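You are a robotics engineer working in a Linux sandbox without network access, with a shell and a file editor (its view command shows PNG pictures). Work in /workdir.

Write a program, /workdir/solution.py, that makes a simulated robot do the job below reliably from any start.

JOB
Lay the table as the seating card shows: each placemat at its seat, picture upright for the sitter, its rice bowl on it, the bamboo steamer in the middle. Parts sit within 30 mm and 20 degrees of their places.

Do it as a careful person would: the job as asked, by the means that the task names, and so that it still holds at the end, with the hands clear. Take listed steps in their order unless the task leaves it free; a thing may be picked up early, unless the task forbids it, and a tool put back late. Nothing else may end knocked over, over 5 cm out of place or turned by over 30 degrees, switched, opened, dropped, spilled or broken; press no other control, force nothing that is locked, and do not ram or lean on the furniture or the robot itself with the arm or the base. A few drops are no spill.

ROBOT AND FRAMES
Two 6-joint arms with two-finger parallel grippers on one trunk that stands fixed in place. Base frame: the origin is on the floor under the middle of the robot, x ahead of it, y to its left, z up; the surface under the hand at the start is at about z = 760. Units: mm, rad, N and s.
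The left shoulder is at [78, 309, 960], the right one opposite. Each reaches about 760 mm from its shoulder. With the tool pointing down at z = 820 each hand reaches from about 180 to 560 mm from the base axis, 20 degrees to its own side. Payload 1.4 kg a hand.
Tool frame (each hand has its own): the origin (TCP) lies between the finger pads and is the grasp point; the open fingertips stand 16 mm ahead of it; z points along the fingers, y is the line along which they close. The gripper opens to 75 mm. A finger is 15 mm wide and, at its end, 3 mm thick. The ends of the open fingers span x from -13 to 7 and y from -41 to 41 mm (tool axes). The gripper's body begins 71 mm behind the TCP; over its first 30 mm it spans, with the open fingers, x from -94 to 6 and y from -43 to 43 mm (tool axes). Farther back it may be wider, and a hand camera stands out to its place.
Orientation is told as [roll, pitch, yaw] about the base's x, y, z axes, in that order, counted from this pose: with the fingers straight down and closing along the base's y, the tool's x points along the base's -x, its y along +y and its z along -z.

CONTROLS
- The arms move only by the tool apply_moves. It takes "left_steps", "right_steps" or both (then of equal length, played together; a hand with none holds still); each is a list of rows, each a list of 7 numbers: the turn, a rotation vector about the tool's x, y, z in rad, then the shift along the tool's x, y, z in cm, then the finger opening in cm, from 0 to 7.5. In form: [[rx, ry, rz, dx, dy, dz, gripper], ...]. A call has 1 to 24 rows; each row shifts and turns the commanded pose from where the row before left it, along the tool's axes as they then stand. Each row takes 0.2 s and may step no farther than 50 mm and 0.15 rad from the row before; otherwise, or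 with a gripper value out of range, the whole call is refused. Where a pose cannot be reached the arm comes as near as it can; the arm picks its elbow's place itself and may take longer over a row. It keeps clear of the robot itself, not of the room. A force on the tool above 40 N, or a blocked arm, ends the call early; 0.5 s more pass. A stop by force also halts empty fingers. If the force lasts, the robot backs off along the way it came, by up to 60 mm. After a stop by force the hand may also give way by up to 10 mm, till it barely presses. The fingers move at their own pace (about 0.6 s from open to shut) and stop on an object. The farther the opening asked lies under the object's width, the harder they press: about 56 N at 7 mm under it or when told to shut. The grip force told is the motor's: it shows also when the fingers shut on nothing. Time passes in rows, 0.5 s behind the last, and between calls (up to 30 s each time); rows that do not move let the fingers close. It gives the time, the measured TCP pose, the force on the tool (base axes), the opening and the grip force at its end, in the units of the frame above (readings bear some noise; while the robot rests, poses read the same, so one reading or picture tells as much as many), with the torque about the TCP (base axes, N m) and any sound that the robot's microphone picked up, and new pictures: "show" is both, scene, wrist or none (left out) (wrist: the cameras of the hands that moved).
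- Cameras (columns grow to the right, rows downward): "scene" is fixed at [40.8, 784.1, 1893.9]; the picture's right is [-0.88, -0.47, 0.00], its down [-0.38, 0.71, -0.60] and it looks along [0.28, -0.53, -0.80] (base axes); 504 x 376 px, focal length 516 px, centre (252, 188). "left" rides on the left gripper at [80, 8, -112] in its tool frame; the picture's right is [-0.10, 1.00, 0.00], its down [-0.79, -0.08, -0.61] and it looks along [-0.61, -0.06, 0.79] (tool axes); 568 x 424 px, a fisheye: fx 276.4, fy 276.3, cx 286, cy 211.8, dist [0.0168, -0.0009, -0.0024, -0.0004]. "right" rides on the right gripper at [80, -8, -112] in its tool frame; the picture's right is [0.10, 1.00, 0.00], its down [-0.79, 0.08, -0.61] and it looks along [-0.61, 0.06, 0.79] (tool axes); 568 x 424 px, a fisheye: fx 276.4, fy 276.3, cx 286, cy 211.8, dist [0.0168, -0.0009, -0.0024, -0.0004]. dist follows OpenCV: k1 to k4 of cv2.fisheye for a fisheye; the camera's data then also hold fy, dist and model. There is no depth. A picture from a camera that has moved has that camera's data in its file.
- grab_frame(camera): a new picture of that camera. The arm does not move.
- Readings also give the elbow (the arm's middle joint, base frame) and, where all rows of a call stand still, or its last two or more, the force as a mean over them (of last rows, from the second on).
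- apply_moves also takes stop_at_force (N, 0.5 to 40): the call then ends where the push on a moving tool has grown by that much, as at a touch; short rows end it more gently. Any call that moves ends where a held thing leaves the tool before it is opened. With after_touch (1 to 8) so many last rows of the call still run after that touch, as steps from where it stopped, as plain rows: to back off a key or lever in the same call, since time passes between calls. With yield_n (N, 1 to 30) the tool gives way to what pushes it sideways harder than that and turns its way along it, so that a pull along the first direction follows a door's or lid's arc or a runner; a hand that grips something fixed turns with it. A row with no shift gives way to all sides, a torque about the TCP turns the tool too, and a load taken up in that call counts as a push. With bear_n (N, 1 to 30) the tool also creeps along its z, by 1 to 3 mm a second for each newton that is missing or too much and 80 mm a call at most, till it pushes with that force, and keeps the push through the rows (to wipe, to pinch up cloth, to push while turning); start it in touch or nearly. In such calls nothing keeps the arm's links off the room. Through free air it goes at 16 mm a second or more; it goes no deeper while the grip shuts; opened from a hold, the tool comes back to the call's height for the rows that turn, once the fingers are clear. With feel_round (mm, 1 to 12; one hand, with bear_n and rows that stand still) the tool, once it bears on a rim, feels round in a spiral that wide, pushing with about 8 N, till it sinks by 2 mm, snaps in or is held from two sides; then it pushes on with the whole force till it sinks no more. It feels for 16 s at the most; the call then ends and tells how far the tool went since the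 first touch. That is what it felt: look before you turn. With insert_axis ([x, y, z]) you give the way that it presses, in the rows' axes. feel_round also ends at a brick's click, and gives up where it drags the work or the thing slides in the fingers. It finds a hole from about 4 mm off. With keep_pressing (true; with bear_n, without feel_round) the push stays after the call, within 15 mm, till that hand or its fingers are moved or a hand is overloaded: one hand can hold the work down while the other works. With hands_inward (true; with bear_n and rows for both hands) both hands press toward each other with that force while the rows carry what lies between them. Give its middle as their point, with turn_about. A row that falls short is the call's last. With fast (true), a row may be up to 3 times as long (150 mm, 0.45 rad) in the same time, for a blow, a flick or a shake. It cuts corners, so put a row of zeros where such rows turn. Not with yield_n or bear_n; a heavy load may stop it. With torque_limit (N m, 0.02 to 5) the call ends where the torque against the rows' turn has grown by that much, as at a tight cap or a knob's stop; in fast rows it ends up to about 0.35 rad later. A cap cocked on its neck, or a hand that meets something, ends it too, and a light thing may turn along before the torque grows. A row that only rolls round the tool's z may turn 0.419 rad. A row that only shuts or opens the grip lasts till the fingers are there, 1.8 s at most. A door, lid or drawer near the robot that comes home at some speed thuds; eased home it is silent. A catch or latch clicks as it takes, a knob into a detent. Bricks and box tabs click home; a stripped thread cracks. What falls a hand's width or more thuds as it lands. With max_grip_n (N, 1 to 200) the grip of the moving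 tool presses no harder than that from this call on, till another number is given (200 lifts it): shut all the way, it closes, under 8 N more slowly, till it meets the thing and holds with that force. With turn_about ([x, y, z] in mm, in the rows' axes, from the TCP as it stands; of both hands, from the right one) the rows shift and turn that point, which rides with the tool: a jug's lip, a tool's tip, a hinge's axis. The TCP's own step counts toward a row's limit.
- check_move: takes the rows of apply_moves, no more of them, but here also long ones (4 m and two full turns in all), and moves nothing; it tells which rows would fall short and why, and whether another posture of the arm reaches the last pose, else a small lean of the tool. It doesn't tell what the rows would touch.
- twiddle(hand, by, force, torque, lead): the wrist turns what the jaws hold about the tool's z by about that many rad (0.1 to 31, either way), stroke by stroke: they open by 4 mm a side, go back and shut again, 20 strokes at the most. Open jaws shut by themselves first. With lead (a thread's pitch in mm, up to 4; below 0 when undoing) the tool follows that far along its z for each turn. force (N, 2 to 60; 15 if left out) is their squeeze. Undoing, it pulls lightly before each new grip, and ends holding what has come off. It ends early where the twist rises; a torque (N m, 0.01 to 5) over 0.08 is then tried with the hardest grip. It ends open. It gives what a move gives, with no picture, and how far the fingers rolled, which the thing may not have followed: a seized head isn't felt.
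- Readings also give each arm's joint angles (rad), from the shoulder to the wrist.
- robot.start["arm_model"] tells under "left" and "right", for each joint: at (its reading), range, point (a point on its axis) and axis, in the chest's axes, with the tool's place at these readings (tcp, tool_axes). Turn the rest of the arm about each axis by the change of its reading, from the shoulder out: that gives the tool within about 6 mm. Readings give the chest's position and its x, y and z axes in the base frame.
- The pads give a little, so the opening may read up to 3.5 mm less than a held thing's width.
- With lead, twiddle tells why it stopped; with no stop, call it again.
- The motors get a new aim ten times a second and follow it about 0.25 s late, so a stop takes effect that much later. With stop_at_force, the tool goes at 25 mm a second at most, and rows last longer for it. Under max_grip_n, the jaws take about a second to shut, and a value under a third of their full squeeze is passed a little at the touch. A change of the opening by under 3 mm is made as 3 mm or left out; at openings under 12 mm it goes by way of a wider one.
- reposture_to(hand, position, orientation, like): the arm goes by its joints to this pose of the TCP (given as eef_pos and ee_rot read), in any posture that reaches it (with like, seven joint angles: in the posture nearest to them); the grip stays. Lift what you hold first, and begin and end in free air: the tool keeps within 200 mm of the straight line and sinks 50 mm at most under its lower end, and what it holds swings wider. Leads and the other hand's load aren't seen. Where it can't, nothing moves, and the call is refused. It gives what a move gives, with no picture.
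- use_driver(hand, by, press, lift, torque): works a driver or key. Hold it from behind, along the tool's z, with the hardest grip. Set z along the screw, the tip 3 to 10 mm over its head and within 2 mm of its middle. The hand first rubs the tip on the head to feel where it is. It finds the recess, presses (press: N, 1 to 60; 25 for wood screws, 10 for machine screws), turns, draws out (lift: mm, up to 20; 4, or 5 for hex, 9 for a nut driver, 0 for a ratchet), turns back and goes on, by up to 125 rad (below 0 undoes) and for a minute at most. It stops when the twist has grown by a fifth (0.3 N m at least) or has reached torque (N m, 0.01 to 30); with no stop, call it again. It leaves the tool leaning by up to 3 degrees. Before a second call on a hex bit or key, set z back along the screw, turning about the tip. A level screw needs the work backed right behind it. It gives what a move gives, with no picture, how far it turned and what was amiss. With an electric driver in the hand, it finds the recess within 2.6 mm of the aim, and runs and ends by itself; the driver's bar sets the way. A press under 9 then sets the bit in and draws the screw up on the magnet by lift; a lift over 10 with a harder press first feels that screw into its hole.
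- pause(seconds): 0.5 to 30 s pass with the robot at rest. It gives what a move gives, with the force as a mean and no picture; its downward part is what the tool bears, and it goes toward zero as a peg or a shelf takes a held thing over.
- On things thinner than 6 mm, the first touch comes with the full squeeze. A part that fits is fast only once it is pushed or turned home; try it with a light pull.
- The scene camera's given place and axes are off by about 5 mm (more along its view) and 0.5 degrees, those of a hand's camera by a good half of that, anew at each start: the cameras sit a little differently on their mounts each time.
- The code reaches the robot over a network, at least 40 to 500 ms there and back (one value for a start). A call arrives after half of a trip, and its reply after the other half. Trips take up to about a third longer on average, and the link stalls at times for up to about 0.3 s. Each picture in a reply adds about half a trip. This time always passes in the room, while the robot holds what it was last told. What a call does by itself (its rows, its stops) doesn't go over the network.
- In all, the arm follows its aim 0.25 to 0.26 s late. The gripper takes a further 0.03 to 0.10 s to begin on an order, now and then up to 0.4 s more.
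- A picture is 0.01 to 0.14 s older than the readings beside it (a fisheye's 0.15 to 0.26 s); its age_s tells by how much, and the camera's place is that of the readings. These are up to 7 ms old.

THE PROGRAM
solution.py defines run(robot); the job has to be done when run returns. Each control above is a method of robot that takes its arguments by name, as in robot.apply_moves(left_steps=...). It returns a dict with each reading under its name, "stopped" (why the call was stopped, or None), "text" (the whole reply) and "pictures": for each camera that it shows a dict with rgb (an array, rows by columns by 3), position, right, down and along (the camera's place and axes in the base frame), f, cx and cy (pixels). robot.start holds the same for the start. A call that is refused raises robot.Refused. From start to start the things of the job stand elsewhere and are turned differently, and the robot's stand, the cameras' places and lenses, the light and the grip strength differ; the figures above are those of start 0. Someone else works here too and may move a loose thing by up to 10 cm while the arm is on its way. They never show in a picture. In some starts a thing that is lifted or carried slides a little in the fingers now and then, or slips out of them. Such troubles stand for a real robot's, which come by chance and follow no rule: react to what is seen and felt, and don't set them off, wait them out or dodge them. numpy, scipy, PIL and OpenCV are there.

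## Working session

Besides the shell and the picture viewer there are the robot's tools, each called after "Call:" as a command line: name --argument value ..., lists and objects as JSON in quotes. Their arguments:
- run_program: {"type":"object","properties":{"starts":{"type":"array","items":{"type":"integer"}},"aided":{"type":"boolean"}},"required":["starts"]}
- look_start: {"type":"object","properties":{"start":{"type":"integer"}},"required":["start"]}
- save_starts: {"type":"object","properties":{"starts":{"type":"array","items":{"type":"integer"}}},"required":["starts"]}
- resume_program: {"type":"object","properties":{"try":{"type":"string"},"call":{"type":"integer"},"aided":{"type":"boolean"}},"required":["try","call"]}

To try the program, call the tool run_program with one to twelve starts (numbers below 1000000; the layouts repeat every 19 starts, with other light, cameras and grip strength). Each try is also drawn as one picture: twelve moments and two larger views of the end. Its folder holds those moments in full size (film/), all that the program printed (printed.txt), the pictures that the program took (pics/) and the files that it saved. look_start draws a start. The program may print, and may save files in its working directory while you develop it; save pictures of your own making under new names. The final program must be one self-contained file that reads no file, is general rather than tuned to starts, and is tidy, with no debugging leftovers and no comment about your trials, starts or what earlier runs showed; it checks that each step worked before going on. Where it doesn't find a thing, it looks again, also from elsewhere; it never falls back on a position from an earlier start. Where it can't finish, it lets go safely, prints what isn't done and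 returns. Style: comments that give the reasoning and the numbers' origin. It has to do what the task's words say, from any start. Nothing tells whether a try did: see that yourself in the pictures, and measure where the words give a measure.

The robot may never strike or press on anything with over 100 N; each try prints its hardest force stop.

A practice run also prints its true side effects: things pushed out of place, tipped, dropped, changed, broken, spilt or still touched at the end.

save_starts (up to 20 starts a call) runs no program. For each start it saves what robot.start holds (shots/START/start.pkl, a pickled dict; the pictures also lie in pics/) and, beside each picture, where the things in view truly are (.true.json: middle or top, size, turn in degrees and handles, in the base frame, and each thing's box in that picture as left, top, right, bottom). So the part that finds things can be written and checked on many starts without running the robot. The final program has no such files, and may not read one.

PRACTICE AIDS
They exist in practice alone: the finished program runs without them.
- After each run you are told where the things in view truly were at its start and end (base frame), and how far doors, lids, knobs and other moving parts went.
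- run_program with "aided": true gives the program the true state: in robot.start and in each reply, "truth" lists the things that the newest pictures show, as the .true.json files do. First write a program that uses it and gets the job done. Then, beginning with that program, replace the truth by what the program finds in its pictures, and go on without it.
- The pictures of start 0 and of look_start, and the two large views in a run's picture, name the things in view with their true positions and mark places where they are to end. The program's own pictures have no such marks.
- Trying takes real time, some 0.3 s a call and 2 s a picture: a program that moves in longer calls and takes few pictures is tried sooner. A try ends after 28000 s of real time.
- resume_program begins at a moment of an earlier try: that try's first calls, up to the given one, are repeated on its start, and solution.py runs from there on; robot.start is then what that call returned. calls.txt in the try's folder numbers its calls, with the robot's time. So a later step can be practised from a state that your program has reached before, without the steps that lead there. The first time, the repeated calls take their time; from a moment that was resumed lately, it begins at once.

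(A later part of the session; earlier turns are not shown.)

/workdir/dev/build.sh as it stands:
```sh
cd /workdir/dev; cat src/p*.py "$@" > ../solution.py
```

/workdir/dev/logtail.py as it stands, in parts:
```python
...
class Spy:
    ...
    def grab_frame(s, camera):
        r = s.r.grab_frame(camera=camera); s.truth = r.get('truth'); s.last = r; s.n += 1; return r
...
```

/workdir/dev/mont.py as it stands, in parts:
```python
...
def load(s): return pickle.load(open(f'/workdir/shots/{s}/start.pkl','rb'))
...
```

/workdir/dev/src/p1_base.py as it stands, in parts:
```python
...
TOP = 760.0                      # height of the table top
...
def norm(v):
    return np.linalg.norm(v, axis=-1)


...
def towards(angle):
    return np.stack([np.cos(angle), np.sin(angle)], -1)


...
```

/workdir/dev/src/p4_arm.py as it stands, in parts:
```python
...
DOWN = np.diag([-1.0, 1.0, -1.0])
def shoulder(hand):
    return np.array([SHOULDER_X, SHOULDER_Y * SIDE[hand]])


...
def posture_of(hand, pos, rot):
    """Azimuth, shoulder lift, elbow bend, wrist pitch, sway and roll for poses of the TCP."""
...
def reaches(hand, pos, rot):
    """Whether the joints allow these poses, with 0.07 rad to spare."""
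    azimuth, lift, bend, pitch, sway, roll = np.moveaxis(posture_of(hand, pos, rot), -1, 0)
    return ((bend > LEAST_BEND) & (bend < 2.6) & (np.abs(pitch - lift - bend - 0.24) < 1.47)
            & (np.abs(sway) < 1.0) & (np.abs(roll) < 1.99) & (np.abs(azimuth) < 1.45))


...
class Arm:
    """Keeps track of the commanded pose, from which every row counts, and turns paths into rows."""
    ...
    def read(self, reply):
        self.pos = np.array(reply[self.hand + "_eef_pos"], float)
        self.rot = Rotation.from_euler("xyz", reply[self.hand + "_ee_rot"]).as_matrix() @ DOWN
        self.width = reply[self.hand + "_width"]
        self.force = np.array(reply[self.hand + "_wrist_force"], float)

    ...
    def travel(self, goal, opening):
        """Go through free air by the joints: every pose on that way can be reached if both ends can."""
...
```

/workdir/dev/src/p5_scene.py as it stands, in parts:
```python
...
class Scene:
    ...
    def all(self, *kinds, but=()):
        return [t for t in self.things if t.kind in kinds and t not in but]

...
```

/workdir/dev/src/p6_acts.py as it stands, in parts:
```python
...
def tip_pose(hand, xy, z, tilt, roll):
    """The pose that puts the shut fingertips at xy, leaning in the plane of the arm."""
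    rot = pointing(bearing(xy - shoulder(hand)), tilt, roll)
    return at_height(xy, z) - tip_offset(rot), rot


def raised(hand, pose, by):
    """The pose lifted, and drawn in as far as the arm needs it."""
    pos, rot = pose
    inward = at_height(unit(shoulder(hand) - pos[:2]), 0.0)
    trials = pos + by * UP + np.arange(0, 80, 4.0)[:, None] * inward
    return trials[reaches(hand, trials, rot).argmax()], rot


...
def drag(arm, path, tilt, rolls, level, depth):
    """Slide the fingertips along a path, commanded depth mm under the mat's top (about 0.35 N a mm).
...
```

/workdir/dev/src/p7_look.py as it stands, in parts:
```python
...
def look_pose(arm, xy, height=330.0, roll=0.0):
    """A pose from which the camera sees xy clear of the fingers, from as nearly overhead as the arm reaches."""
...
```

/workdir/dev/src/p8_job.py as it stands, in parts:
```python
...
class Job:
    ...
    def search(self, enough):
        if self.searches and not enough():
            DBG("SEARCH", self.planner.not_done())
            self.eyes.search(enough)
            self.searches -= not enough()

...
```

Call:
run_program --starts '[5,1,12,3]' --aided true

```text
start 5: the program ran to its end; ended at 2287 s after 1116 calls; force stops 0; side effects: none; picture: runs/029_start5/film.png
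truly, at the start (base frame, mm): cat placemat middle [431.0, -40.0, 762.0], turned -35.0 degrees; rice bowl middle [249.0, 238.0, 789.0], turned 7.0 degrees; rabbit placemat middle [509.0, 134.0, 766.0], turned -165.0 degrees; rice bowl middle [302.0, 436.0, 789.0], turned -124.0 degrees; pink bear placemat middle [518.0, 134.0, 762.0], turned 80.0 degrees; rice bowl middle [479.0, 362.0, 789.0], turned -78.0 degrees; brown bear placemat middle [434.0, 42.0, 770.0], turned -173.0 degrees; rice bowl middle [300.0, -442.0, 789.0], turned -109.0 degrees; dog placemat middle [454.0, -30.0, 766.0], turned 40.0 degrees; rice bowl middle [268.0, -254.0, 789.0], turned -20.0 degrees; bamboo steamer middle [514.0, -339.0, 786.0], turned 137.0 degrees; seating card middle [707.0, -14.0, 874.0], turned -93.0 degrees
truly, at the end (base frame, mm): cat placemat middle [431.0, -40.0, 762.0], turned -36.0 degrees; rice bowl middle [249.0, 238.0, 789.0], turned 7.0 degrees; rabbit placemat middle [482.0, 536.0, 762.0], turned -180.0 degrees; rice bowl middle [302.0, 436.0, 789.0], turned -124.0 degrees; pink bear placemat middle [646.0, 335.0, 762.0], turned 102.0 degrees; rice bowl middle [222.0, 559.0, 789.0], turned 13.0 degrees; brown bear placemat middle [423.0, 154.0, 762.0], turned 130.0 degrees; rice bowl middle [300.0, -442.0, 789.0], turned -109.0 degrees; dog placemat middle [320.0, 19.0, 765.0], turned 7.0 degrees; rice bowl middle [246.0, -137.0, 789.0], turned 9.0 degrees; bamboo steamer middle [345.0, -264.0, 786.0], turned 173.0 degrees
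t peel a mat off: left arm: out of reach
Could not peel a mat off: left arm: out of reach
Could not peel a mat off: left arm: out of reach
Could not peel a mat off: left arm: out of reach
Could not peel a mat off: left arm: out of reach
Could not peel a mat off: left arm: out of reach
Could not peel a mat off: left arm: out of reach
Could not peel a mat off: left arm: out of reach
Could not peel a mat off: right arm: out of reach
Could not peel a mat off: left arm: out of reach
Could not peel a mat off: left arm: out of reach
Could not peel a mat off: left arm: out of reach
Could not peel a mat off: left arm: out of reach
Could not peel a mat off: left arm: out of reach
Could not peel a mat off: right arm: out of reach
Could not peel a mat off: left arm: out of reach
Could not peel a mat off: left arm: out of reach
Could not peel a mat off: right arm: out of reach
Could not peel a mat off: left arm: out of reach
Could not peel a mat off: right arm: out of reach
Could not peel a mat off: left arm: out of reach
Could not peel a mat off: right arm: out of reach
Could not peel a mat off: left arm: out of reach
Could not peel a mat off: right arm: out of reach
Could not peel a mat off: left arm: out of reach
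Could not peel a mat off: right arm: out of reach
Could not peel a mat off: left arm: out of reach
Could not peel a mat off: right arm: out of reach
Could not peel a mat off: left arm: out of reach
Could not peel a mat off: right arm: out of reach
Could not peel a mat off: left arm: out of reach
Could not peel a mat off: right arm: out of reach
Could not peel a mat off: left arm: out of reach
Could not peel a mat off: right arm: out of reach
Could not peel a mat off: left arm: out of reach
Could not peel a mat off: right arm: out of reach
Could not peel a mat off: left arm: out of reach
Could not peel a mat off: right arm: out of reach
Could not peel a mat off: left arm: out of reach
Could not peel a mat off: left arm: out of reach
Could not peel a mat off: left arm: out of reach
Could not peel a mat off: left arm: out of reach
Could not peel a mat off: right arm: out of reach
Not done: no mat lies rightly at the seat at [ 530. -458.]; no mat lies rightly at the seat at [272.  28.]; no mat lies rightly at the seat at [ 674. -231.]; no bowl stands at [ 674. -231.]; no bowl stands at [645. 326.]; no bowl stands at [ 530. -458.]; no bowl stands at [478. 538.]; no bowl stands at [272.  28.]; no steamer stands at [495.  40.]
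steps 80 time 2286 looks 239 cpu 274

start 1: the program ran to its end; ended at 2119 s after 1297 calls; force stops 2, the hardest at 40 N; side effects: none; picture: runs/029_start1/film.png
truly, at the start (base frame, mm): cat placemat middle [496.0, -110.0, 762.0], turned -28.0 degrees; rice bowl middle [355.0, 164.0, 789.0], turned 174.0 degrees; rabbit placemat middle [551.0, 73.0, 766.0], turned -158.0 degrees; rice bowl middle [311.0, 321.0, 789.0], turned 84.0 degrees; pink bear placemat middle [560.0, 74.0, 762.0], turned 87.0 degrees; rice bowl middle [515.0, 283.0, 789.0], turned 41.0 degrees; brown bear placemat middle [489.0, -28.0, 770.0], turned -166.0 degrees; rice bowl middle [346.0, -484.0, 789.0], turned -51.0 degrees; dog placemat middle [517.0, -97.0, 766.0], turned 47.0 degrees; rice bowl middle [318.0, -233.0, 789.0], turned -88.0 degrees; bamboo steamer middle [567.0, -380.0, 786.0], turned -37.0 degrees
truly, at the end (base frame, mm): cat placemat middle [337.0, -31.0, 762.0], turned -95.0 degrees; rice bowl middle [355.0, 164.0, 789.0], turned 174.0 degrees; rabbit placemat middle [594.0, 490.0, 766.0], turned 161.0 degrees; rice bowl middle [311.0, 321.0, 789.0], turned 84.0 degrees; pink bear placemat middle [594.0, 483.0, 762.0], turned 46.0 degrees; rice bowl middle [340.0, 461.0, 789.0], turned -45.0 degrees; brown bear placemat middle [734.0, -282.0, 762.0], turned 95.0 degrees; rice bowl middle [337.0, -564.0, 789.0], turned -70.0 degrees; dog placemat middle [592.0, -509.0, 762.0], turned 4.0 degrees; rice bowl middle [318.0, -233.0, 789.0], turned -88.0 degrees; bamboo steamer middle [381.0, -404.0, 786.0], turned -51.0 degrees
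Could not park a bowl: right arm: stopped in row 6 (right hand): the held thing left the tool; the commanded pose is now the measured one
Could not peel a mat off: right arm: stopped in row 3 (right hand): the force on the tool passed its limit at 40 N (the readings are from after the stop); the commanded pose is now the measured one
Could not peel a mat off: right arm: stopped in row 5 (right hand): the force on the tool passed its limit at 40 N (the readings are from after the stop); the commanded pose is now the measured one
Not done: no mat lies rightly at the seat at [526. 491.]; no mat lies rightly at the seat at [696. 279.]; no bowl stands at [ 733. -280.]; no bowl stands at [696. 279.]; no bowl stands at [ 590. -509.]; no bowl stands at [526. 491.]; no bowl stands at [330. -24.]; no steamer stands at [549. -11.]
steps 80 time 2119 looks 190 cpu 194

start 12: the program ran to its end; ended at 1086 s after 625 calls; force stops 0; side effects: none; picture: runs/029_start12/film.png
truly, at the start (base frame, mm): cat placemat middle [442.0, -167.0, 762.0], turned -30.0 degrees; rice bowl middle [266.0, 167.0, 789.0], turned -26.0 degrees; rabbit placemat middle [502.0, 14.0, 766.0], turned -160.0 degrees; rice bowl middle [309.0, 369.0, 789.0], turned -87.0 degrees; pink bear placemat middle [511.0, 15.0, 762.0], turned 85.0 degrees; rice bowl middle [509.0, 232.0, 789.0], turned 157.0 degrees; brown bear placemat middle [437.0, -85.0, 770.0], turned -168.0 degrees; rice bowl middle [275.0, -548.0, 789.0], turned 143.0 degrees; dog placemat middle [463.0, -154.0, 766.0], turned 45.0 degrees; rice bowl middle [261.0, -271.0, 789.0], turned 79.0 degrees; bamboo steamer middle [512.0, -414.0, 786.0], turned 109.0 degrees
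truly, at the end (base frame, mm): cat placemat middle [279.0, -93.0, 762.0], turned -89.0 degrees; rice bowl middle [273.0, -94.0, 793.0], turned -46.0 degrees; rabbit placemat middle [477.0, 441.0, 762.0], turned -175.0 degrees; rice bowl middle [488.0, 436.0, 793.0], turned -74.0 degrees; pink bear placemat middle [653.0, 238.0, 762.0], turned 95.0 degrees; rice bowl middle [652.0, 241.0, 793.0], turned -113.0 degrees; brown bear placemat middle [684.0, -337.0, 762.0], turned 103.0 degrees; rice bowl middle [684.0, -345.0, 793.0], turned 80.0 degrees; dog placemat middle [543.0, -558.0, 762.0], turned 6.0 degrees; rice bowl middle [546.0, -569.0, 793.0], turned 79.0 degrees; bamboo steamer middle [514.0, -78.0, 786.0], turned 61.0 degrees
Could not drag a mat to its seat: right arm: out of reach
The table is laid.
steps 35 time 1086 looks 114 cpu 129

start 3: the program ran to its end; ended at 1056 s after 630 calls; force stops 2, the hardest at 40 N; side effects: none; picture: runs/029_start3/film.png
truly, at the start (base frame, mm): cat placemat middle [474.0, -163.0, 762.0], turned -23.0 degrees; rice bowl middle [258.0, 190.0, 789.0], turned 66.0 degrees; rabbit placemat middle [513.0, 23.0, 766.0], turned -153.0 degrees; rice bowl middle [273.0, 350.0, 789.0], turned 100.0 degrees; pink bear placemat middle [522.0, 25.0, 762.0], turned 92.0 degrees; rice bowl middle [492.0, 275.0, 789.0], turned -89.0 degrees; brown bear placemat middle [460.0, -83.0, 770.0], turned -161.0 degrees; rice bowl middle [258.0, -485.0, 789.0], turned 34.0 degrees; dog placemat middle [494.0, -149.0, 766.0], turned 52.0 degrees; rice bowl middle [263.0, -238.0, 789.0], turned 5.0 degrees; bamboo steamer middle [491.0, -403.0, 786.0], turned -154.0 degrees
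truly, at the end (base frame, mm): cat placemat middle [275.0, -66.0, 762.0], turned -81.0 degrees; rice bowl middle [276.0, -72.0, 793.0], turned 41.0 degrees; rabbit placemat middle [476.0, 438.0, 762.0], turned -174.0 degrees; rice bowl middle [471.0, 429.0, 793.0], turned 107.0 degrees; pink bear placemat middle [651.0, 229.0, 762.0], turned 93.0 degrees; rice bowl middle [649.0, 239.0, 793.0], turned -31.0 degrees; brown bear placemat middle [672.0, -323.0, 762.0], turned 92.0 degrees; rice bowl middle [677.0, -326.0, 793.0], turned -74.0 degrees; dog placemat middle [541.0, -558.0, 762.0], turned 6.0 degrees; rice bowl middle [545.0, -561.0, 793.0], turned 24.0 degrees; bamboo steamer middle [504.0, -63.0, 786.0], turned -177.0 degrees
Could not peel a mat off: right arm: stopped in row 5 (right hand): the force on the tool passed its limit at 40 N (the readings are from after the stop); the commanded pose is now the measured one
Could not peel a mat off: right arm: stopped in row 5 (right hand): the force on the tool passed its limit at 40 N (the readings are from after the stop); the commanded pose is now the measured one
Could not drag a mat to its seat: right arm: out of reach
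The table is laid.
steps 36 time 1056 looks 109 cpu 118
```

```bash
cd /workdir; python3 dev/brief.py runs/029_start5 0 26 | cut -c1-330
```

```text
table [514 40] 3.09 [701 1240] [[0, 1, 2, 3], [1, 3], [0, 1, 2, 3], [0, 3], [0, 1], [0, 1], [0]]
card [-11 -498 -11 499 -243 2 145 278 145 -278] [-28 1] [7 6 8 8 7]
card view right 470 [0] (([706, -16]), -3.14) True
MAP bowl[249 237] bowl[305 435] bowl[477 362] brown[431 49]a-93/4 dog[453 -26]/1 mat[426 -39] mat[429 50]/1 rabbit[507 138]a-12 bowl[293 -443] bowl[262 -254] steamer[511 -337] bias [1 -0 2 -1 -0 3] [1 -0 -2 1 1 4]

0 c12 t22 park l bowl[477 362] to [225 555]  => h [1 2] #6 l ERR pink b[518 134]z762t0 map mat[429 50]/1 da0 #7 r steamer[478 -328]d[-33 9] ERR pink b[518 134]z762t0 map mat[429 50]/1 da0 bamboo[514 -339]z786t0 map steamer[478 -328] da0
1 c33 t72 park r bowl[262 -253] to [242 -125]  => h [-0 -1] #9 r bowl[245 249]d[-4 12] bowl[241 -135]d[-1 -9] steamer[509 -338]d[31 -10] ERR pink b[518 134]z762t0 map mat[429 50]/1 da0
2 c49 t103 park r steamer[509 -338] to [330 -271]  => h [-0 0] #11 r steamer[341 -261]d[11 10] ERR pink b[518 134]z762t0 map mat[429 50]/1 da0
3 c65 t135 card r card to (([707, 3]), -4.75)  => h None 
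   card (([706, -2]), -3.80) expected [707 3] -4.75
4 c76 t158 card r card to (([708, 13]), -5.03)  => h None 
   card (([707, 13]), -4.87) expected [708 13] -5.03 #16 l bowl[246 238]d[1 -11] ERR pink b[518 134]z762t0 map mat[429 50]/1 da0
5 c90 t190 peel r brown[433 41]a-93/4 to [483 21] rho 80 tilt 0.40 => h None #18 r -mat[429 50]/1 bowl[299 445]d[-4 10] brown[476 37]a-69/3d[-7 16] ERR pink b[518 134]z762t0 map mat[429 -38] da0 #19 r +mat[515 137]
6 c107 t226 peel l brown[475 39]a-72/4 to [315 65] rho 67 tilt 0.20 => h None 
   HINDERED ['time: 248.6', "left hand out of reach, approached as far as the arm can: row 3 (row 3: the arm would meet the robot's body; short by 8.0 mm and 0.0 rad)", "left joints allow a turn about the tool's z of: [2.44, 0.0]"] [317 62 781] [229 84 763] [-47 20 122 169 -1 -28] 
   HINDERED ['time: 249.7', "left hand out of reach, approached as far as the arm can: row 1 (row 1: the arm would meet the robot's body; short by 11.0 mm and 0.01 rad)", "left joints allow a turn about the tool's z of: [2.44, 0.0]"] [305 66 778] [188 79 762] [-54 18 128 169 -1 -32] #21 l -brown[305 66]/4 +mat[400 37]/3 dog[455 
7 c126 t270 peel r brown[397 42]a-81/3 to [266 61] rho 62 tilt 0.25 => h None 
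   HINDERED ['time: 284.8', "right hand out of reach, approached as far as the arm can: row 3 (row 3: the arm would meet the robot's body; short by 10.0 mm and 0.0 rad)", "right joints allow a turn about the tool's z of: [1.22, 0.0]"] [293 51 786] [235 49 769] [58 34 98 166 2 53] 
   HINDERED ['time: 285.9', "right hand out of reach, approached as far as the arm can: row 1 (row 1: the arm would meet the robot's body; short by 16.0 mm and 0.03 rad)", "right joints allow a turn about the tool's z of: [1.22, 0.0]"] [292 51 786] [170 74 768] [67 34 99 166 2 59] #25 r -brown[397 42]/3 +mat[341 69]/2 bowl[246 2
8 c140 t296 peel l rabbit[510 139]a-12/1 to [488 189] rho 80 tilt 0.20 => h None #28 l rabbit[471 146]a18/2d[-17 -43] #29 l bowl[243 240]d[-3 -10]
9 c157 t330 peel l rabbit[474 147]a18/2 to [410 287] rho 68 tilt 0.20 => h None #31 l rabbit[422 316]a27d[13 29] pink[514 134]a15d[-3 -3]
10 c173 t360 drag l pink[514 134]a15 to [644 325] turn 16 rho 64 tilt 0.35 => h None #33 l pink[626 332]a-21d[-17 7]
11 c188 t388 TURN l pink[626 332]a-21 to [604 405] turn -21 rho 75 tilt 0.20 => h None #35 l pink[609 416]a-6d[5 11]
12 c202 t411 drag l pink[609 416]a-6 to [644 325] turn -6 rho 35 tilt 0.30 => h None #37 l pink[643 335]a-6d[-1 10] #38 l
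13 c218 t440 drag l rabbit[425 316]a30 to [476 538] turn 30 rho 64 tilt 0.25 => h None #40 l rabbit[469 555]a3d[-7 17]
14 c233 t468 drag l rabbit[469 555]a3 to [476 538] turn 3 rho 64 tilt 0.20 => h None #42 l rabbit[480 537]a3d[4 -0] #43 l
15 c248 t495 peel l brown[340 66]a-78/2 to [409 159] rho 60 tilt 0.20 => h None #45 l dog[418 -21]a-6/1d[-30 6] bowl[289 -441]d[-1 24] brown[425 159]a-39d[16 -1] #46 r
16 c266 t531 peel r dog[420 -19]a-3/1 to [349 -14] rho 79 tilt 0.20 => h None #48 r dog[421 -19]a-6/1d[72 -5] #49 r
17 c282 t563 peel r dog[419 -18]a-6/1 to [349 -12] rho 75 tilt 0.20 => h None #51 r bowl[222 577]d[-0 16] dog[402 23]a-45/2d[53 36] #52 r
18 c298 t595 peel r dog[400 23]a-45/2 to [262 60] rho 61 tilt 0.25 => h None 
   HINDERED ['time: 610.8', "right hand out of reach, approached as far as the arm can: row 2 (row 2: the arm would meet the robot's body; short by 8.0 mm and 0.0 rad)", "right joints allow a turn about the tool's z of: [1.22, 0.0]"] [282 60 786] [224 51 768] [59 34 99 166 2 53] 
   HINDERED ['time: 611.8', "right hand out of reach, approached as far as the arm can: row 1 (row 1: the arm would meet the robot's body; short by 15.0 mm and 0.01 rad)", "right joints allow a turn about the tool's z of: [1.22, 0.0]"] [282 60 786] [157 67 768] [69 32 103 166 2 59] #54 r dog[340 13]a-15/1d[-60 -10] cat[428 -38]a
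19 c312 t622 peel l dog[339 12]a-15/1 to [260 61] rho 60 tilt 0.20 => h None 
   HINDERED ['time: 639.5', "left hand out of reach, approached as far as the arm can: row 3 (row 3: the arm would meet the robot's body; short by 7.0 mm and 0.0 rad)", "left joints allow a turn about the tool's z of: [1.74, 0.0]"] [286 25 783] [236 79 765] [-47 21 120 169 -1 -24] 
   HINDERED ['time: 640.6', "left hand out of reach, approached as far as the arm can: row 1 (row 1: the arm would meet the robot's body; short by 17.0 mm and 0.0 rad)", "left joints allow a turn about the tool's z of: [1.74, 0.0]"] [286 25 784] [186 133 765] [-47 10 138 169 -1 -23] #57 l #58 l steamer[344 -270]d[8 -8]
20 c326 t650 peel l dog[332 12]/1 to [255 32] rho 57 tilt 0.25 => h None 
   HINDERED ['time: 664.9', "left hand out of reach, approached as far as the arm can: row 1 (row 1: the arm would meet the robot's body; short by 4.0 mm and 0.0 rad)", "left joints allow a turn about the tool's z of: [0.0, -1.22]"] [282 26 784] [212 48 765] [-51 20 123 166 -2 -49] 
   HINDERED ['time: 665.9', "left hand out of reach, approached as far as the arm can: row 1 (row 1: the arm would meet the robot's body; short by 17.0 mm and 0.03 rad)", "left joints allow a turn about the tool's z of: [0.0, -1.22]"] [282 26 784] [152 66 765] [-59 13 134 166 -3 -52] #60 l #61 l
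21 c339 t676 peel l dog[332 11]/1 to [255 31] rho 54 tilt 0.25 => h None 
   HINDERED ['time: 690.7', "left hand out of reach, approached as far as the arm can: row 2 (row 2: the arm would meet the robot's body; short by 16.0 mm and 0.01 rad)", "left joints allow a turn about the tool's z of: [0.0, -1.22]"] [284 25 784] [215 46 765] [-51 21 122 166 -2 -49] #63 l #64 l bowl[244 239]d[-1 -9]
22 c351 t700 peel l dog[332 11]/1 to [255 31] rho 51 tilt 0.25 => h None 
   HINDERED ['time: 715.8', "left hand out of reach, approached as far as the arm can: row 2 (row 2: the arm would meet the robot's body; short by 12.0 mm and 0.01 rad)", "left joints allow a turn about the tool's z of: [0.0, -1.22]"] [287 25 784] [218 46 765] [-50 21 122 166 -2 -49] #66 l #67 l bowl[296 -459]d[7 -18]
23 c363 t726 peel l dog[332 11]/1 to [254 31] rho 48 tilt 0.25 => h None 
   HINDERED ['time: 740.6', "left hand out of reach, approached as far as the arm can: row 2 (row 2: the arm would meet the robot's body; short by 11.0 mm and 0.01 rad)", "left joints allow a turn about the tool's z of: [0.0, -1.22]"] [288 23 784] [221 45 765] [-50 21 122 166 -2 -49] #69 l #70 l
24 c375 t750 peel l dog[332 10]/1 to [254 31] rho 48 tilt 0.25 => h None 
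   HINDERED ['time: 765.6', "left hand out of reach, approached as far as the arm can: row 2 (row 2: the arm would meet the robot's body; short by 10.0 mm and 0.01 rad)", "left joints allow a turn about the tool's z of: [0.0, -1.22]"] [288 22 784] [221 44 765] [-50 22 121 166 -2 -49] 
   HINDERED ['time: 766.7', "left hand out of reach, approached as far as the arm can: row 1 (row 1: the arm would meet the robot's body; short by 17.0 mm and 0.03 rad)", "left joints allow a turn about the tool's z of: [0.0, -1.22]"] [288 22 784] [160 63 766] [-58 14 133 166 -3 -52] #72 l #73 l
25 c388 t776 peel l dog[332 10]/1 to [254 31] rho 48 tilt 0.25 => h None 
   HINDERED ['time: 791.4', "left hand out of reach, approached as far as the arm can: row 2 (row 2: the arm would meet the robot's body; short by 8.0 mm and 0.01 rad)", "left joints allow a turn about the tool's z of: [0.0, -1.22]"] [288 23 784] [221 45 766] [-50 21 122 166 -2 -49] 
   HINDERED ['time: 792.5', "left hand out of reach, approached as far as the arm can: row 1 (row 1: the arm would meet the robot's body; short by 17.0 mm and 0.03 rad)", "left joints allow a turn about the tool's z of: [0.0, -1.22]"] [288 23 784] [160 63 766] [-58 14 133 166 -3 -52] #75 l #76 l
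```

```bash
cd /workdir; python3 dev/brief.py runs/029_start1 0 40 | cut -c1-300
```

```text
table [569 -11] 3.61 [700 1240] [[0, 3], [0, 2, 3], [1, 2, 3], [0, 3], [0, 1], [0, 1], [0, 3]]
card [-12 500 -12 -504 -245 -2 145 277 144 -283] [-28 -2] [0 0 0 0 0]
card view left 470 [0, 1] (([798, 100]), 13.56) False
card [-12 -500 -11 504 -245 3 146 281 145 -278] [-28 3] [15 7 11 13 13]
card view right 470 [0, 3] (([797, 98]), 14.37) True
MAP bowl[356 171] bowl[311 320] brown[493 -21]a-99/4 dog[519 -94]/1 rabbit[555 78]a-18/1 mat[498 -107] mat[483 -14] bowl[320 -231] bowl[347 -484] bowl[518 282] steamer[569 -379] bias [-0 1 -1 1 -1 -2] [0 -0 -1 1 2 1]

0 c16 t30 park l bowl[518 282] to [338 465]  => h [-1 -1] #7 l bowl[358 158]d[2 -13] bowl[347 472]d[9 7] ERR pink b[560 74]z762t0 map mat[483 -14] da0 #8 r ERR pink b[560 74]z762t0 map mat[483 -14] da0
1 c36 t73 park r bowl[347 -484] to [333 -567]  => h [-2 -2] 
   HINDERED ['time: 90.4', "right joints allow a turn about the tool's z of: [2.44, -1.74]", 'stopped in row 6 (right hand): the held thing left the tool; the commanded pose is now the measured one'] [292 -611 834] [296 -607 840] [-59 46 62 185 20 -16] #10 r -bowl[292 -611] +bowl[340 -563] ERR pink 
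2 c52 t100 park r steamer[570 -380] to [383 -394]  => h [-1 -2] #12 r steamer[382 -403]d[-1 -10] ERR pink b[560 74]z762t0 map mat[483 -14] da0
3 c68 t129 card l card to (([823, 107]), 6.94)  => h None 
   card (([816, 100]), 9.18) expected [823 107] 6.94
4 c81 t157 card l card to (([830, 100]), 5.85)  => h None 
   card (([828, 100]), 6.17) expected [830 100] 5.85
5 c94 t184 card l card to (([837, 99]), 4.09)  => h None 
   card (([836, 98]), 4.20) expected [837 99] 4.09 #19 r ERR pink b[560 74]z762t0 map mat[483 -14] da0
6 c109 t215 peel r brown[488 -23]a-99/4 to [538 -43] rho 80 tilt 0.45 => h None #21 r bowl[352 172]d[-6 14] bowl[309 331]d[-2 13] brown[540 -70]a-84/4d[2 -26] dog[518 -81]/1d[-0 12] rabbit[548 73]a-18/2d[-9 -9] mat[488 -106]d[-10 1] bowl[344 483]d[-3 11] ERR pink b[561 73]z762t0 map mat[483 -14] da0
7 c125 t244 peel r brown[543 -71]a-84/4 to [626 -119] rho 76 tilt 0.65 => h None #24 r brown[540 -70]a-84/4d[-86 50] rabbit[551 75]a-18/2d[-7 -3] ERR pink b[561 73]z762t0 map mat[483 -14] da0 #25 r ERR pink b[561 73]z762t0 map mat[483 -14] da0
8 c142 t275 peel r brown[544 -72]a-87/4 to [626 -121] rho 73 tilt 0.65 => h None #27 r brown[543 -63]a-78/4d[-84 58] ERR pink b[561 73]z762t0 map mat[483 -14] da0 #28 r ERR pink b[561 73]z762t0 map mat[483 -14] da0
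9 c159 t305 peel r brown[545 -64]a-78/4 to [628 -113] rho 75 tilt 0.65 => h None 
   HINDERED ['time: 323.1', "right joints allow a turn about the tool's z of: [3.14, -1.04]", 'stops so far: 1, the hardest at 40 N', 'stopped in row 3 (right hand): the force on the tool passed its limit at 40 N (the readings are from after the stop); the commanded pose is now the measured one'] [6
10 c173 t332 peel r brown[546 -61]a-78/4 to [635 -116] rho 72 tilt 0.60 => h None 
   HINDERED ['time: 349.5', "right joints allow a turn about the tool's z of: [3.49, -0.52]", 'stops so far: 2, the hardest at 40 N', 'stopped in row 5 (right hand): the force on the tool passed its limit at 40 N (the readings are from after the stop); the commanded pose is now the measured one'] [6
11 c186 t360 peel l brown[547 -61]a-78/4 to [604 52] rho 66 tilt 0.55 => h None #36 l -mat[483 -14] brown[607 62]a-102/2d[3 10] dog[528 -80]a-18/2d[6 2] ERR pink b[561 74]z762t0 map mat[492 -107] da0 #37 l bowl[356 163]d[1 -9] ERR pink b[561 74]z762t0 map mat[492 -107] da0
12 c204 t392 peel l brown[605 61]a-99/2 to [661 208] rho 67 tilt 0.65 => h None #39 l +mat[554 81] brown[610 57]a-108/3d[-51 -151] #40 l
13 c222 t426 peel l brown[609 58]a-105/3 to [674 197] rho 65 tilt 0.65 => h None #42 l brown[616 60]a-111/3d[-58 -138] #43 l
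14 c238 t455 peel l brown[616 59]a-108/3 to [628 234] rho 59 tilt 0.60 => h None #45 l brown[617 63]a-105/2d[-11 -171] #46 l
15 c255 t487 peel l brown[618 63]a-105/2 to [644 224] rho 58 tilt 0.55 => h None #48 l brown[660 245]a-147d[16 21] #49 r
16 c274 t522 peel r dog[527 -76]a-18/2 to [613 -186] rho 70 tilt 0.45 => h None #51 r dog[629 -189]a45/1d[16 -2] cat[490 -105]a-54d[-0 1] #52 r steamer[378 -411]d[-3 -7] bowl[332 -573]d[-7 -9]
17 c292 t554 peel r dog[630 -192]a45/1 to [612 -254] rho 60 tilt 0.35 => h None #54 r dog[654 -277]a45/1d[42 -22] cat[539 -171]a-36d[48 -62] #55 r
18 c308 t580 peel r dog[654 -280]a45/1 to [615 -352] rho 63 tilt 0.30 => h None #57 r dog[652 -378]a42d[37 -25]
19 c323 t604 drag r dog[652 -378]a42 to [588 -511] turn 43 rho 64 tilt 0.30 => h None #59 r dog[584 -531]a-6d[-5 -21]
20 c338 t628 drag r dog[584 -531]a-6 to [588 -511] turn -6 rho 75 tilt 0.20 => h None #61 r dog[593 -507]a-3d[5 4] #62 r bowl[357 168]d[3 7]
21 c353 t650 drag r cat[538 -171]a-36 to [324 -23] turn -35 rho 64 tilt 0.20 => h None #64 r cat[291 -13]a9d[-33 11]
22 c371 t678 drag r cat[291 -13]a9 to [324 -23] turn 8 rho 75 tilt 0.20 => h None #66 r cat[336 -26]a6d[12 -2] #67 l
23 c387 t705 peel l rabbit[558 74]a-18/1 to [552 128] rho 81 tilt 0.35 => h None #69 l -mat[555 73] rabbit[531 134]a-36d[-21 6] ERR pink b[531 134]z762t0 map None da0 #70 l ERR pink b[531 134]z762t0 map None da0
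24 c403 t731 drag l rabbit[527 131]a-36 to [526 491] turn -36 rho 52 tilt 0.25 => h None #72 l +mat[539 520] brown[664 255]a-141d[4 7] rabbit[539 526]a-0/1d[13 35]
25 c421 t761 drag l brown[664 255]a-141 to [662 147] turn -27 rho 75 tilt 0.60 => h None #74 l brown[661 160]a-108d[-1 13]
26 c436 t784 drag l brown[661 160]a-108 to [670 50] turn -20 rho 75 tilt 0.60 => h None #76 l brown[705 77]a-114d[35 27] steamer[381 -402]d[-3 8] 
   card (([849, 94]), 4.96) expected [836 98] 4.20 #78 l
27 c455 t820 TURN l brown[703 76]a-114 to [589 -20] turn -22 rho 64 tilt 0.50 => h None #80 l brown[599 -10]a-87d[9 10] bowl[341 -571]d[12 2]
28 c468 t843 TURN r brown[599 -10]a-87 to [608 -159] turn -38 rho 64 tilt 0.50 => h None #82 r bowl[356 172]d[0 11] brown[614 -55]a-57d[6 104]
29 c483 t870 drag r brown[614 -55]a-57 to [686 -193] turn -31 rho 75 tilt 0.55 => h None #84 r brown[690 -177]a-27d[4 17]
30 c497 t894 TURN r brown[690 -177]a-27 to [634 -248] turn -27 rho 75 tilt 0.50 => h None #86 r brown[653 -234]a15d[19 14]
31 c509 t914 drag r brown[653 -234]a15 to [731 -280] turn 14 rho 75 tilt 0.55 => h None #88 r brown[749 -286]a6d[18 -6]
32 c523 t936 drag r brown[749 -286]a6 to [731 -280] turn 6 rho 75 tilt 0.65 => h None #90 r brown[735 -281]a-3d[4 -1] #91 l bowl[312 319]d[3 -12] bowl[348 472]d[4 -11] #92 l
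33 c540 t964 peel l rabbit[541 524]a-0/1 to [591 504] rho 80 tilt 0.60 => h None #94 l -mat[531 522] +mat[593 484] rabbit[595 491]a24/1d[4 -13] #95 l bowl[355 155]d[-0 -17] #96 l
34 c558 t997 park l bowl[348 472] to [318 474]  => h [3 -1] #98 l bowl[329 476]d[11 2]
35 c574 t1022 park l bowl[329 476] to [318 474]  => h [2 -1] #100 l bowl[326 472]d[9 -2]
36 c590 t1046 park l bowl[326 472] to [318 474]  => h [3 -2] #102 l bowl[329 477]d[11 3]
37 c606 t1071 park l bowl[329 477] to [318 474]  => h [3 -1] #104 l bowl[328 472]d[10 -2]
38 c622 t1095 park l bowl[328 472] to [318 474]  => h [2 -1] #106 l bowl[329 471]d[12 -3]
39 c638 t1119 park l bowl[329 471] to [318 474]  => h [2 -2] #108 l bowl[330 472]d[12 -2] #109 l
```

```bash
cd /workdir
grep -n "" runs/028_start0/calls.txt | sed -n 277,282p; cat > dev/e40.py <<'E'


np.set_printoptions(precision=1, suppress=True, linewidth=250)
import pickle
OUT = open('dbg.txt', 'w')
def DBG(*a): print(*a, file=OUT, flush=True)
REC = []
class Spy:
    def __init__(s, robot): s.r = robot; s.start = robot.start; s.arm = None
    def apply_moves(s, **k):
        r = s.r.apply_moves(**k); a = s.arm
        if a: REC.append(dict(aim=a.aim, tag=s.tag, **{k: r['right_' + k] for k in ('eef_pos', 'ee_rot', 'wrist_force', 'wrist_torque', 'joint angles')}))
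        return r
def rows_to(pose0, poses):
    pos, rot = pose0; rows = []
    for p, r in poses:
        rows.append([*Rotation.from_matrix(rot.T @ r).as_rotvec(), *(rot.T @ (p - pos) / 10), 0.0]); pos, rot = p, r
    return rows
def run(robot):
    spy = Spy(robot); L, R = Arm(spy, 'left'), Arm(spy, 'right'); spy.tag = ''
    L.travel(look_pose(L, shoulder('left') + 330 * towards(0.3)), 75)
    def truth():
        R.travel(look_pose(R, np.array([620., -20])), 75)
        t = next(t for t in robot.grab_frame(camera='right')['truth'] if 'brown' in t['name']); return np.array(t['centre'][:2]), t['yaw']
    spy.arm = R
    xy, yaw = truth()
    for i, (depth, press, move, r0, r1) in enumerate([(14 - 6, (0, -64), (20, -90), -1.2, -0.4), (25 - 6, (0, -64), (0, -90), -1.2, -0.4), (14 - 6, (0, 0), (0, 90), -0.4, -1.2), (36 - 6, (0, 0), (0, 90), -0.4, -1.2), (14-6, (0, 0), (0, -90), -1.2, -0.4), (25-6, (0, 0), (0, 90), -.4, .4)]):
        path = xy + press + np.linspace(0, 1, 10)[:, None] * move; rolls = np.linspace(r0, r1, 10)
        tilt = next((t for t in np.arange(0, 0.8, 0.05) if reaches('right', *tip_pose('right', path, TOP + 8, t, rolls)).all()), None)
        if tilt is None: print('no reach', xy); continue
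        spy.tag = f'air{i}'; R.travel(raised('right', tip_pose('right', path[0], TOP + 4, tilt, rolls[0]), 85), 75)
        spy.tag = f'drag{i}'
        try: drag(R, path, tilt, rolls, 1, depth)
        except Hindered as e: print(e); R.move(raised('right', R.aim, 80), 15)
        spy.tag = 'air'; new, y2 = truth(); print(i, 'depth', depth + 6, 'tilt %.2f' % tilt, 'far %.0f' % norm(path[0] - shoulder('right')), 'move', move, 'got', new - xy, y2 - yaw); xy, yaw = new, y2
    pickle.dump(REC, open('rec.pkl', 'wb'))
    # body keep-out
    R.aim = R.pos, R.rot; RES = []
    for y in (60, 0, -80, -160, -300, -440, -560):
        for tilt in (0.0, 0.3):
            for roll in (-1.6, -0.8, 0, 0.8, 1.6):
                xs = np.arange(380, 150, -10.0); pts = np.c_[xs, np.full(len(xs), y)]
                P, Q = tip_pose('right', pts, TOP - 8, tilt, roll)
                try: r = robot.check_move(right_steps=rows_to(R.aim, list(zip(P, Q))))
                except robot.Refused as e: r = dict(text=str(e))
                RES.append((y, tilt, roll, r['text']))
    pickle.dump(RES, open('body.pkl', 'wb')); print(RES[2][3][:600])
E
sh dev/build.sh e40.py
```

```text
277:277 528.3 s apply_moves
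278:278 529.7 s apply_moves
279:279 533.3 s apply_moves
280:280 533.5 s grab_frame
281:281 538.6 s apply_moves
282:282 542.4 s apply_moves
```

Call:
resume_program --try "028_start0" --call 279 --aided true

```text
start 0: the program ran to its end; ended at 624 s after 111 calls; force stops 0; side effects: none; picture: runs/030_start0/film.png
truly, at the start (base frame, mm): cat placemat middle [504.0, -119.0, 762.0], turned -24.0 degrees; rice bowl middle [340.0, 219.0, 789.0], turned 6.0 degrees; rabbit placemat middle [545.0, 67.0, 766.0], turned -154.0 degrees; rice bowl middle [321.0, 381.0, 789.0], turned 170.0 degrees; pink bear placemat middle [553.0, 69.0, 762.0], turned 91.0 degrees; rice bowl middle [559.0, 307.0, 789.0], turned 80.0 degrees; brown bear placemat middle [491.0, -38.0, 770.0], turned -162.0 degrees; rice bowl middle [360.0, -523.0, 789.0], turned -78.0 degrees; dog placemat middle [524.0, -104.0, 766.0], turned 51.0 degrees; rice bowl middle [326.0, -239.0, 789.0], turned -92.0 degrees; bamboo steamer middle [590.0, -387.0, 786.0], turned 72.0 degrees
truly, at the end (base frame, mm): cat placemat middle [496.0, -128.0, 762.0], turned -29.0 degrees; rice bowl middle [340.0, 219.0, 789.0], turned 6.0 degrees; rabbit placemat middle [511.0, 268.0, 762.0], turned 103.0 degrees; rice bowl middle [321.0, 381.0, 789.0], turned 170.0 degrees; pink bear placemat middle [688.0, 243.0, 762.0], turned 83.0 degrees; rice bowl middle [367.0, 519.0, 789.0], turned 116.0 degrees; brown bear placemat middle [668.0, -157.0, 762.0], turned 117.0 degrees; rice bowl middle [360.0, -523.0, 789.0], turned -78.0 degrees; dog placemat middle [587.0, -510.0, 762.0], turned 2.0 degrees; rice bowl middle [301.0, -173.0, 789.0], turned -77.0 degrees; bamboo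 steamer middle [362.0, -338.0, 786.0], turned 99.0 degrees; seating card middle [824.0, -24.0, 874.0], turned -85.0 degrees
0 depth 14 tilt 0.60 far 621 move (20, -90) got [ 18. -54.] -3.0
1 depth 25 tilt 0.55 far 614 move (0, -90) got [ 35. -78.] -28.0
no reach [664. -82.]
no reach [664. -82.]
4 depth 14 tilt 0.65 far 642 move (0, -90) got [  4. -75.] -2.0
no reach [ 668. -157.]
right hand would fall short: row 17, 18, 19, 20, 21, 22, 23 (row 17: the arm would meet the robot's body; short by 11.0 mm and 0.017 rad; no clear posture reaches the last pose from here)
```

```bash
cd /workdir/dev; cat ../runs/030_start0/dbg.txt; cat > t43.py <<'E'
exec(open('ds.py').read())
import re
R=pickle.load(open('/workdir/runs/030_start0/rec.pkl','rb'))
for r in R:
    pos=np.array(r['eef_pos']); rot=Rotation.from_euler('xyz',r['ee_rot']).as_matrix()@DOWN
    d=posture_of('right',*r['aim'])-posture_of('right',pos,rot)
    print(r['tag'],pos,'aim-pos',r['aim'][0]-pos,'dq',np.degrees(d),'F',np.array(r['wrist_force']),'T',r['wrist_torque'],'bend %.2f tilt %.2f'%(posture_of('right',*r['aim'])[2],np.arccos(-rot[2,2])))
B=pickle.load(open('/workdir/runs/030_start0/body.pkl','rb'))
for y in sorted({b[0] for b in B},reverse=True):
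    out=[]
    for b in B:
        if b[0]!=y: continue
        m=re.search(r'\(row (\d+): ([^;)]*)',b[3])
        out.append('%4d%s'%(390-10*int(m.group(1)),'B' if 'body' in m.group(2) else m.group(2)[4:12]) if m else '   -'+b[3][:0]+' ')
    print(y,*out)
E
python3 t43.py
```

```text
  slide err [-11.  -11.2] lead [ 2.1 -9.4] z 764
  slide err [-2.2  4.9] lead [ -6.7 -18.3] z 759
  slide err [-22.7  -3.5] lead [  0.  -22.8] z 762
  slide err [-6.8  0.7] lead [-18.1 -25.6] z 762
  slide err [-14.1  -1.2] lead [ 0.  -9.6] z 764
  slide err [-2.9 -0.9] lead [-11.3 -10.6] z 763
 [ 482.5  -90.1 1031.2] aim-pos [-1.4  0.7 -3.6] dq [ 0.3 -0.4  1.5  0.2 -0.5  0.1] F [-1.3 -1.2 -0.7] T [0.04, 0.04, 0.02] bend 0.71 tilt 0.48
air0 [603.3 -12.1 869.8] aim-pos [-1.5  0.6 -6.2] dq [ 0.2  0.1  1.2  0.2 -0.2 -0. ] F [-1.  -0.5  0.6] T [-0.02, 0.01, 0.02] bend 0.68 tilt 0.60
drag0 [603.4 -11.9 869.9] aim-pos [-1.6  0.4 -6.3] dq [ 0.1 -0.1  1.5  0.1 -0.  -0.1] F [-2.8 -1.1  0.6] T [0.0, 0.02, -0.02] bend 0.68 tilt 0.60
drag0 [602.8  -9.8 795.9] aim-pos [-1.  -1.7 -1.3] dq [-0.1 -0.1  0.3  0.3 -0.1  0.1] F [1.5 0.5 2.7] T [-0.07, 0.09, 0.03] bend 0.80 tilt 0.60
drag0 [604.9  -8.3 780. ] aim-pos [-3.1 -3.2 -8.4] dq [-0.1  0.4  0.9  0.8 -0.   0.1] F [1.  1.  2.4] T [-0.05, 0.08, -0.01] bend 0.82 tilt 0.61
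drag0 [606.6  -8.8 778.5] aim-pos [ -4.8  -2.7 -12. ] dq [0.  0.8 0.7 1.3 0.1 0. ] F [-3.5 -1.7  2.8] T [-0.01, 0.02, -0.02] bend 0.82 tilt 0.62
drag0 [625.9 -51.  779.7] aim-pos [ -8.  -19.7 -12.8] dq [-1.1  0.3  0.9  3.6 -1.1  0.4] F [-0.3  1.9  1.4] T [0.05, -0.05, 0.0] bend 0.80 tilt 0.66
drag0 [ 628.2 -108.   775.3] aim-pos [ -8.2 -12.8  -7.5] dq [-0.5 -0.3  1.3  2.5 -1.3  0.1] F [-7.8 -3.   2. ] T [0.06, -0.02, 0.07] bend 0.88 tilt 0.64
drag0 [ 627.9 -107.   776.9] aim-pos [-10.1  -9.   -9.1] dq [-0.3 -0.   1.   2.8 -0.9  0.2] F [5.5 2.3 2. ] T [0.01, 0.07, 0.03] bend 0.88 tilt 0.65
drag0 [ 627.2 -106.   775.9] aim-pos [-11.4  -6.   -8.1] dq [-0.  -0.2  1.3  2.7 -0.5  0.3] F [-1.1 -1.3  1.2] T [0.06, -0.06, 0.04] bend 0.89 tilt 0.65
drag0 [ 629.  -106.2  777.4] aim-pos [-1.8  0.2  8.5] dq [ 0.1 -1.2  0.3  0.1 -0.3  0.4] F [ 1.2  0.2 -0.5] T [-0.03, -0.07, 0.05] bend 0.75 tilt 0.60
drag0 [ 624.  -105.7  851.4] aim-pos [-0.6 -1.6  9.5] dq [-0.1 -1.2  0.3 -0.4 -0.3  0.2] F [-0.6  0.5 -1.4] T [-0.03, -0.02, 0.0] bend 0.64 tilt 0.59
air [ 483.5  -87.4 1021.6] aim-pos [-2.4 -2.   6. ] dq [-0.2 -0.9  0.2 -0.4  0.3  0.1] F [-0.2  0.4 -0.2] T [-0.01, -0.03, 0.01] bend 0.71 tilt 0.47
air1 [615.1 -65.7 864.5] aim-pos [ 2.  -0.2 -0.6] dq [-0.1  0.7 -1.1  0.  -0.2 -0.1] F [0.9 0.3 1. ] T [-0.02, 0.07, 0.02] bend 0.66 tilt 0.55
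drag1 [615.9 -65.7 864.2] aim-pos [ 1.2 -0.2 -0.3] dq [-0.   0.7 -1.3  0.2 -0.2  0. ] F [-1.6 -1.8 -0.4] T [-0.01, -0.04, 0.0] bend 0.66 tilt 0.55
drag1 [624.3 -61.8 793.5] aim-pos [-3.5 -2.6  1.4] dq [-0.  -1.2  2.   0.2 -0.1 -0.1] F [0.6 0.  0.8] T [-0.02, 0.05, -0.02] bend 0.74 tilt 0.55
drag1 [624.8 -62.6 778.7] aim-pos [-4.  -1.8 -6.8] dq [ 0.  -0.1  1.4  0.6 -0.1 -0. ] F [-3.  -0.9  2.4] T [-0.01, 0.06, -0.01] bend 0.76 tilt 0.56
drag1 [629.3 -60.7 776.8] aim-pos [ -8.5  -3.7 -22.4] dq [ 0.   1.2  2.1  1.8  0.1 -0.1] F [-11.   -4.2   7.4] T [0.05, 0.02, 0.01] bend 0.77 tilt 0.58
drag1 [ 644.9 -112.2  777.7] aim-pos [-21.1 -25.1 -23.1] dq [-1.1  0.2  2.6  6.1 -1.8  0.2] F [-6.  -1.2  4.1] T [0.05, -0.05, 0.08] bend 0.85 tilt 0.66
drag1 [ 630.7 -157.6  779. ] aim-pos [-23.2 -23.9 -23.5] dq [-1.2  0.6  1.9  6.4 -1.6 -0. ] F [4.8 3.3 2.3] T [-0.02, 0.05, 0.02] bend 1.02 tilt 0.66
drag1 [ 627.5 -159.6  778.6] aim-pos [-26.8 -21.2 -23.1] dq [-1.   0.2  2.4  6.8 -1.1  0.1] F [3.7 1.7 2.6] T [0.08, -0.11, 0.03] bend 1.07 tilt 0.67
drag1 [ 625.3 -161.2  778.5] aim-pos [-28.4 -16.9 -23. ] dq [-0.6  0.3  2.2  7.  -1.   0.4] F [2.7 1.2 1.1] T [0.09, -0.12, 0.06] bend 1.10 tilt 0.67
drag1 [ 625.8 -159.7  780.8] aim-pos [-0.5 -1.5  7.7] dq [-0.2 -1.2  0.7 -0.3  0.1  0.2] F [ 0.8 -0.7 -0.6] T [0.0, -0.02, 0.0] bend 0.80 tilt 0.55
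drag1 [ 626.9 -161.1  853.8] aim-pos [-1.6 -0.1  9.7] dq [-0.  -1.6  0.9 -0.5  0.1  0.3] F [-0.7  0.4 -3. ] T [0.0, -0.1, 0.01] bend 0.65 tilt 0.54
air [ 489.5  -87.2 1023.9] aim-pos [-8.4 -2.2  3.7] dq [ 0.1 -2.4  2.9  0.   0.2  0.2] F [1.9 0.4 1.1] T [0.0, -0.01, -0.01] bend 0.71 tilt 0.48
air4 [646.8 -77.3 858.5] aim-pos [ 0.3 -4.   4.8] dq [-0.3 -0.9  0.8 -0.3 -0.1 -0.1] F [5.1 2.6 0. ] T [-0.04, 0.06, -0.04] bend 0.67 tilt 0.65
drag4 [647.8 -78.3 859.3] aim-pos [-0.7 -3.   4. ] dq [-0.2 -1.   1.2 -0.2  0.1 -0.1] F [-1.8 -0.5  0.2] T [0.04, 0.03, 0.04] bend 0.67 tilt 0.65
drag4 [656.5 -80.4 798.1] aim-pos [-1.9  1.9 -3.8] dq [ 0.2  0.4 -0.2  0.5  0.1  0.1] F [ 7.   3.1 -0.6] T [-0.01, 0.06, 0.07] bend 0.70 tilt 0.66
drag4 [656.6 -79.4 778.7] aim-pos [-2.   0.9 -7.4] dq [ 0.1  0.9 -0.3  0.6  0.1  0.1] F [2.7 2.3 1.7] T [-0.03, 0.05, -0.01] bend 0.71 tilt 0.66
drag4 [658.3 -78.8 777.7] aim-pos [ -3.7   0.3 -13.4] dq [ 0.1  1.4 -0.3  1.2  0.2  0.1] F [-2.6 -0.2  2.3] T [-0.03, 0.03, -0.05] bend 0.71 tilt 0.67
drag4 [ 670.5 -128.1  779.1] aim-pos [-13.2 -10.3 -13.5] dq [-0.3 -0.1  1.7  3.4 -1.   0.7] F [5.  3.9 0.6] T [0.01, 0.04, 0.06] bend 0.75 tilt 0.71
drag4 [ 660.9 -169.9  779.3] aim-pos [-13.2 -10.9 -12.6] dq [-0.4  0.2  0.8  3.7 -1.   0.4] F [6.4 3.1 0.4] T [-0.05, 0.01, -0.01] bend 0.88 tilt 0.71
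drag4 [ 659.2 -171.3  779.8] aim-pos [-14.4 -10.4 -13.1] dq [-0.4  0.1  1.   3.9 -0.9  0.2] F [8.4 2.4 0.1] T [0.05, 0.04, 0.03] bend 0.90 tilt 0.72
drag4 [ 658.  -173.1  781.5] aim-pos [1.2 1.8 8.3] dq [ 0.3 -0.8 -0.  -0.6 -0.5  0.4] F [-2.8 -0.3 -1.6] T [0.02, -0.02, 0.03] bend 0.73 tilt 0.64
drag4 [ 650.7 -174.   856.8] aim-pos [0.7 1.  8. ] dq [ 0.2 -0.4 -0.8 -0.4 -0.5  0.4] F [-1.5 -0.1 -2.2] T [0.01, -0.07, 0.04] bend 0.67 tilt 0.64
air [ 486.2  -89.2 1023.6] aim-pos [-5.1 -0.2  4. ] dq [ 0.1 -0.8  0.2  0.2  0.2  0.4] F [1.  1.1 0.1] T [-0.01, -0.03, -0.01] bend 0.71 tilt 0.48
60  270B  250B  220B  190B  190B  280B  260B  230B  260B  200B
0  270B  240B  220B  190B  200B  280B  260B  230B  260B  210B
-80  270B  230B  220B  180B  200B  280B  250B  240B  270B  220B
-160  260B  230B  210B  170B  210B  280B  240B  270B  270B  230B
-300  230B  210B  200B  210B  230B  250B  250B  290B  270B  250B
-440  220B  170B  170B  210B  240B  230B  250B  270B  240B  260B
-560    -     -     -     -     -     -     -     -     -     - 
```

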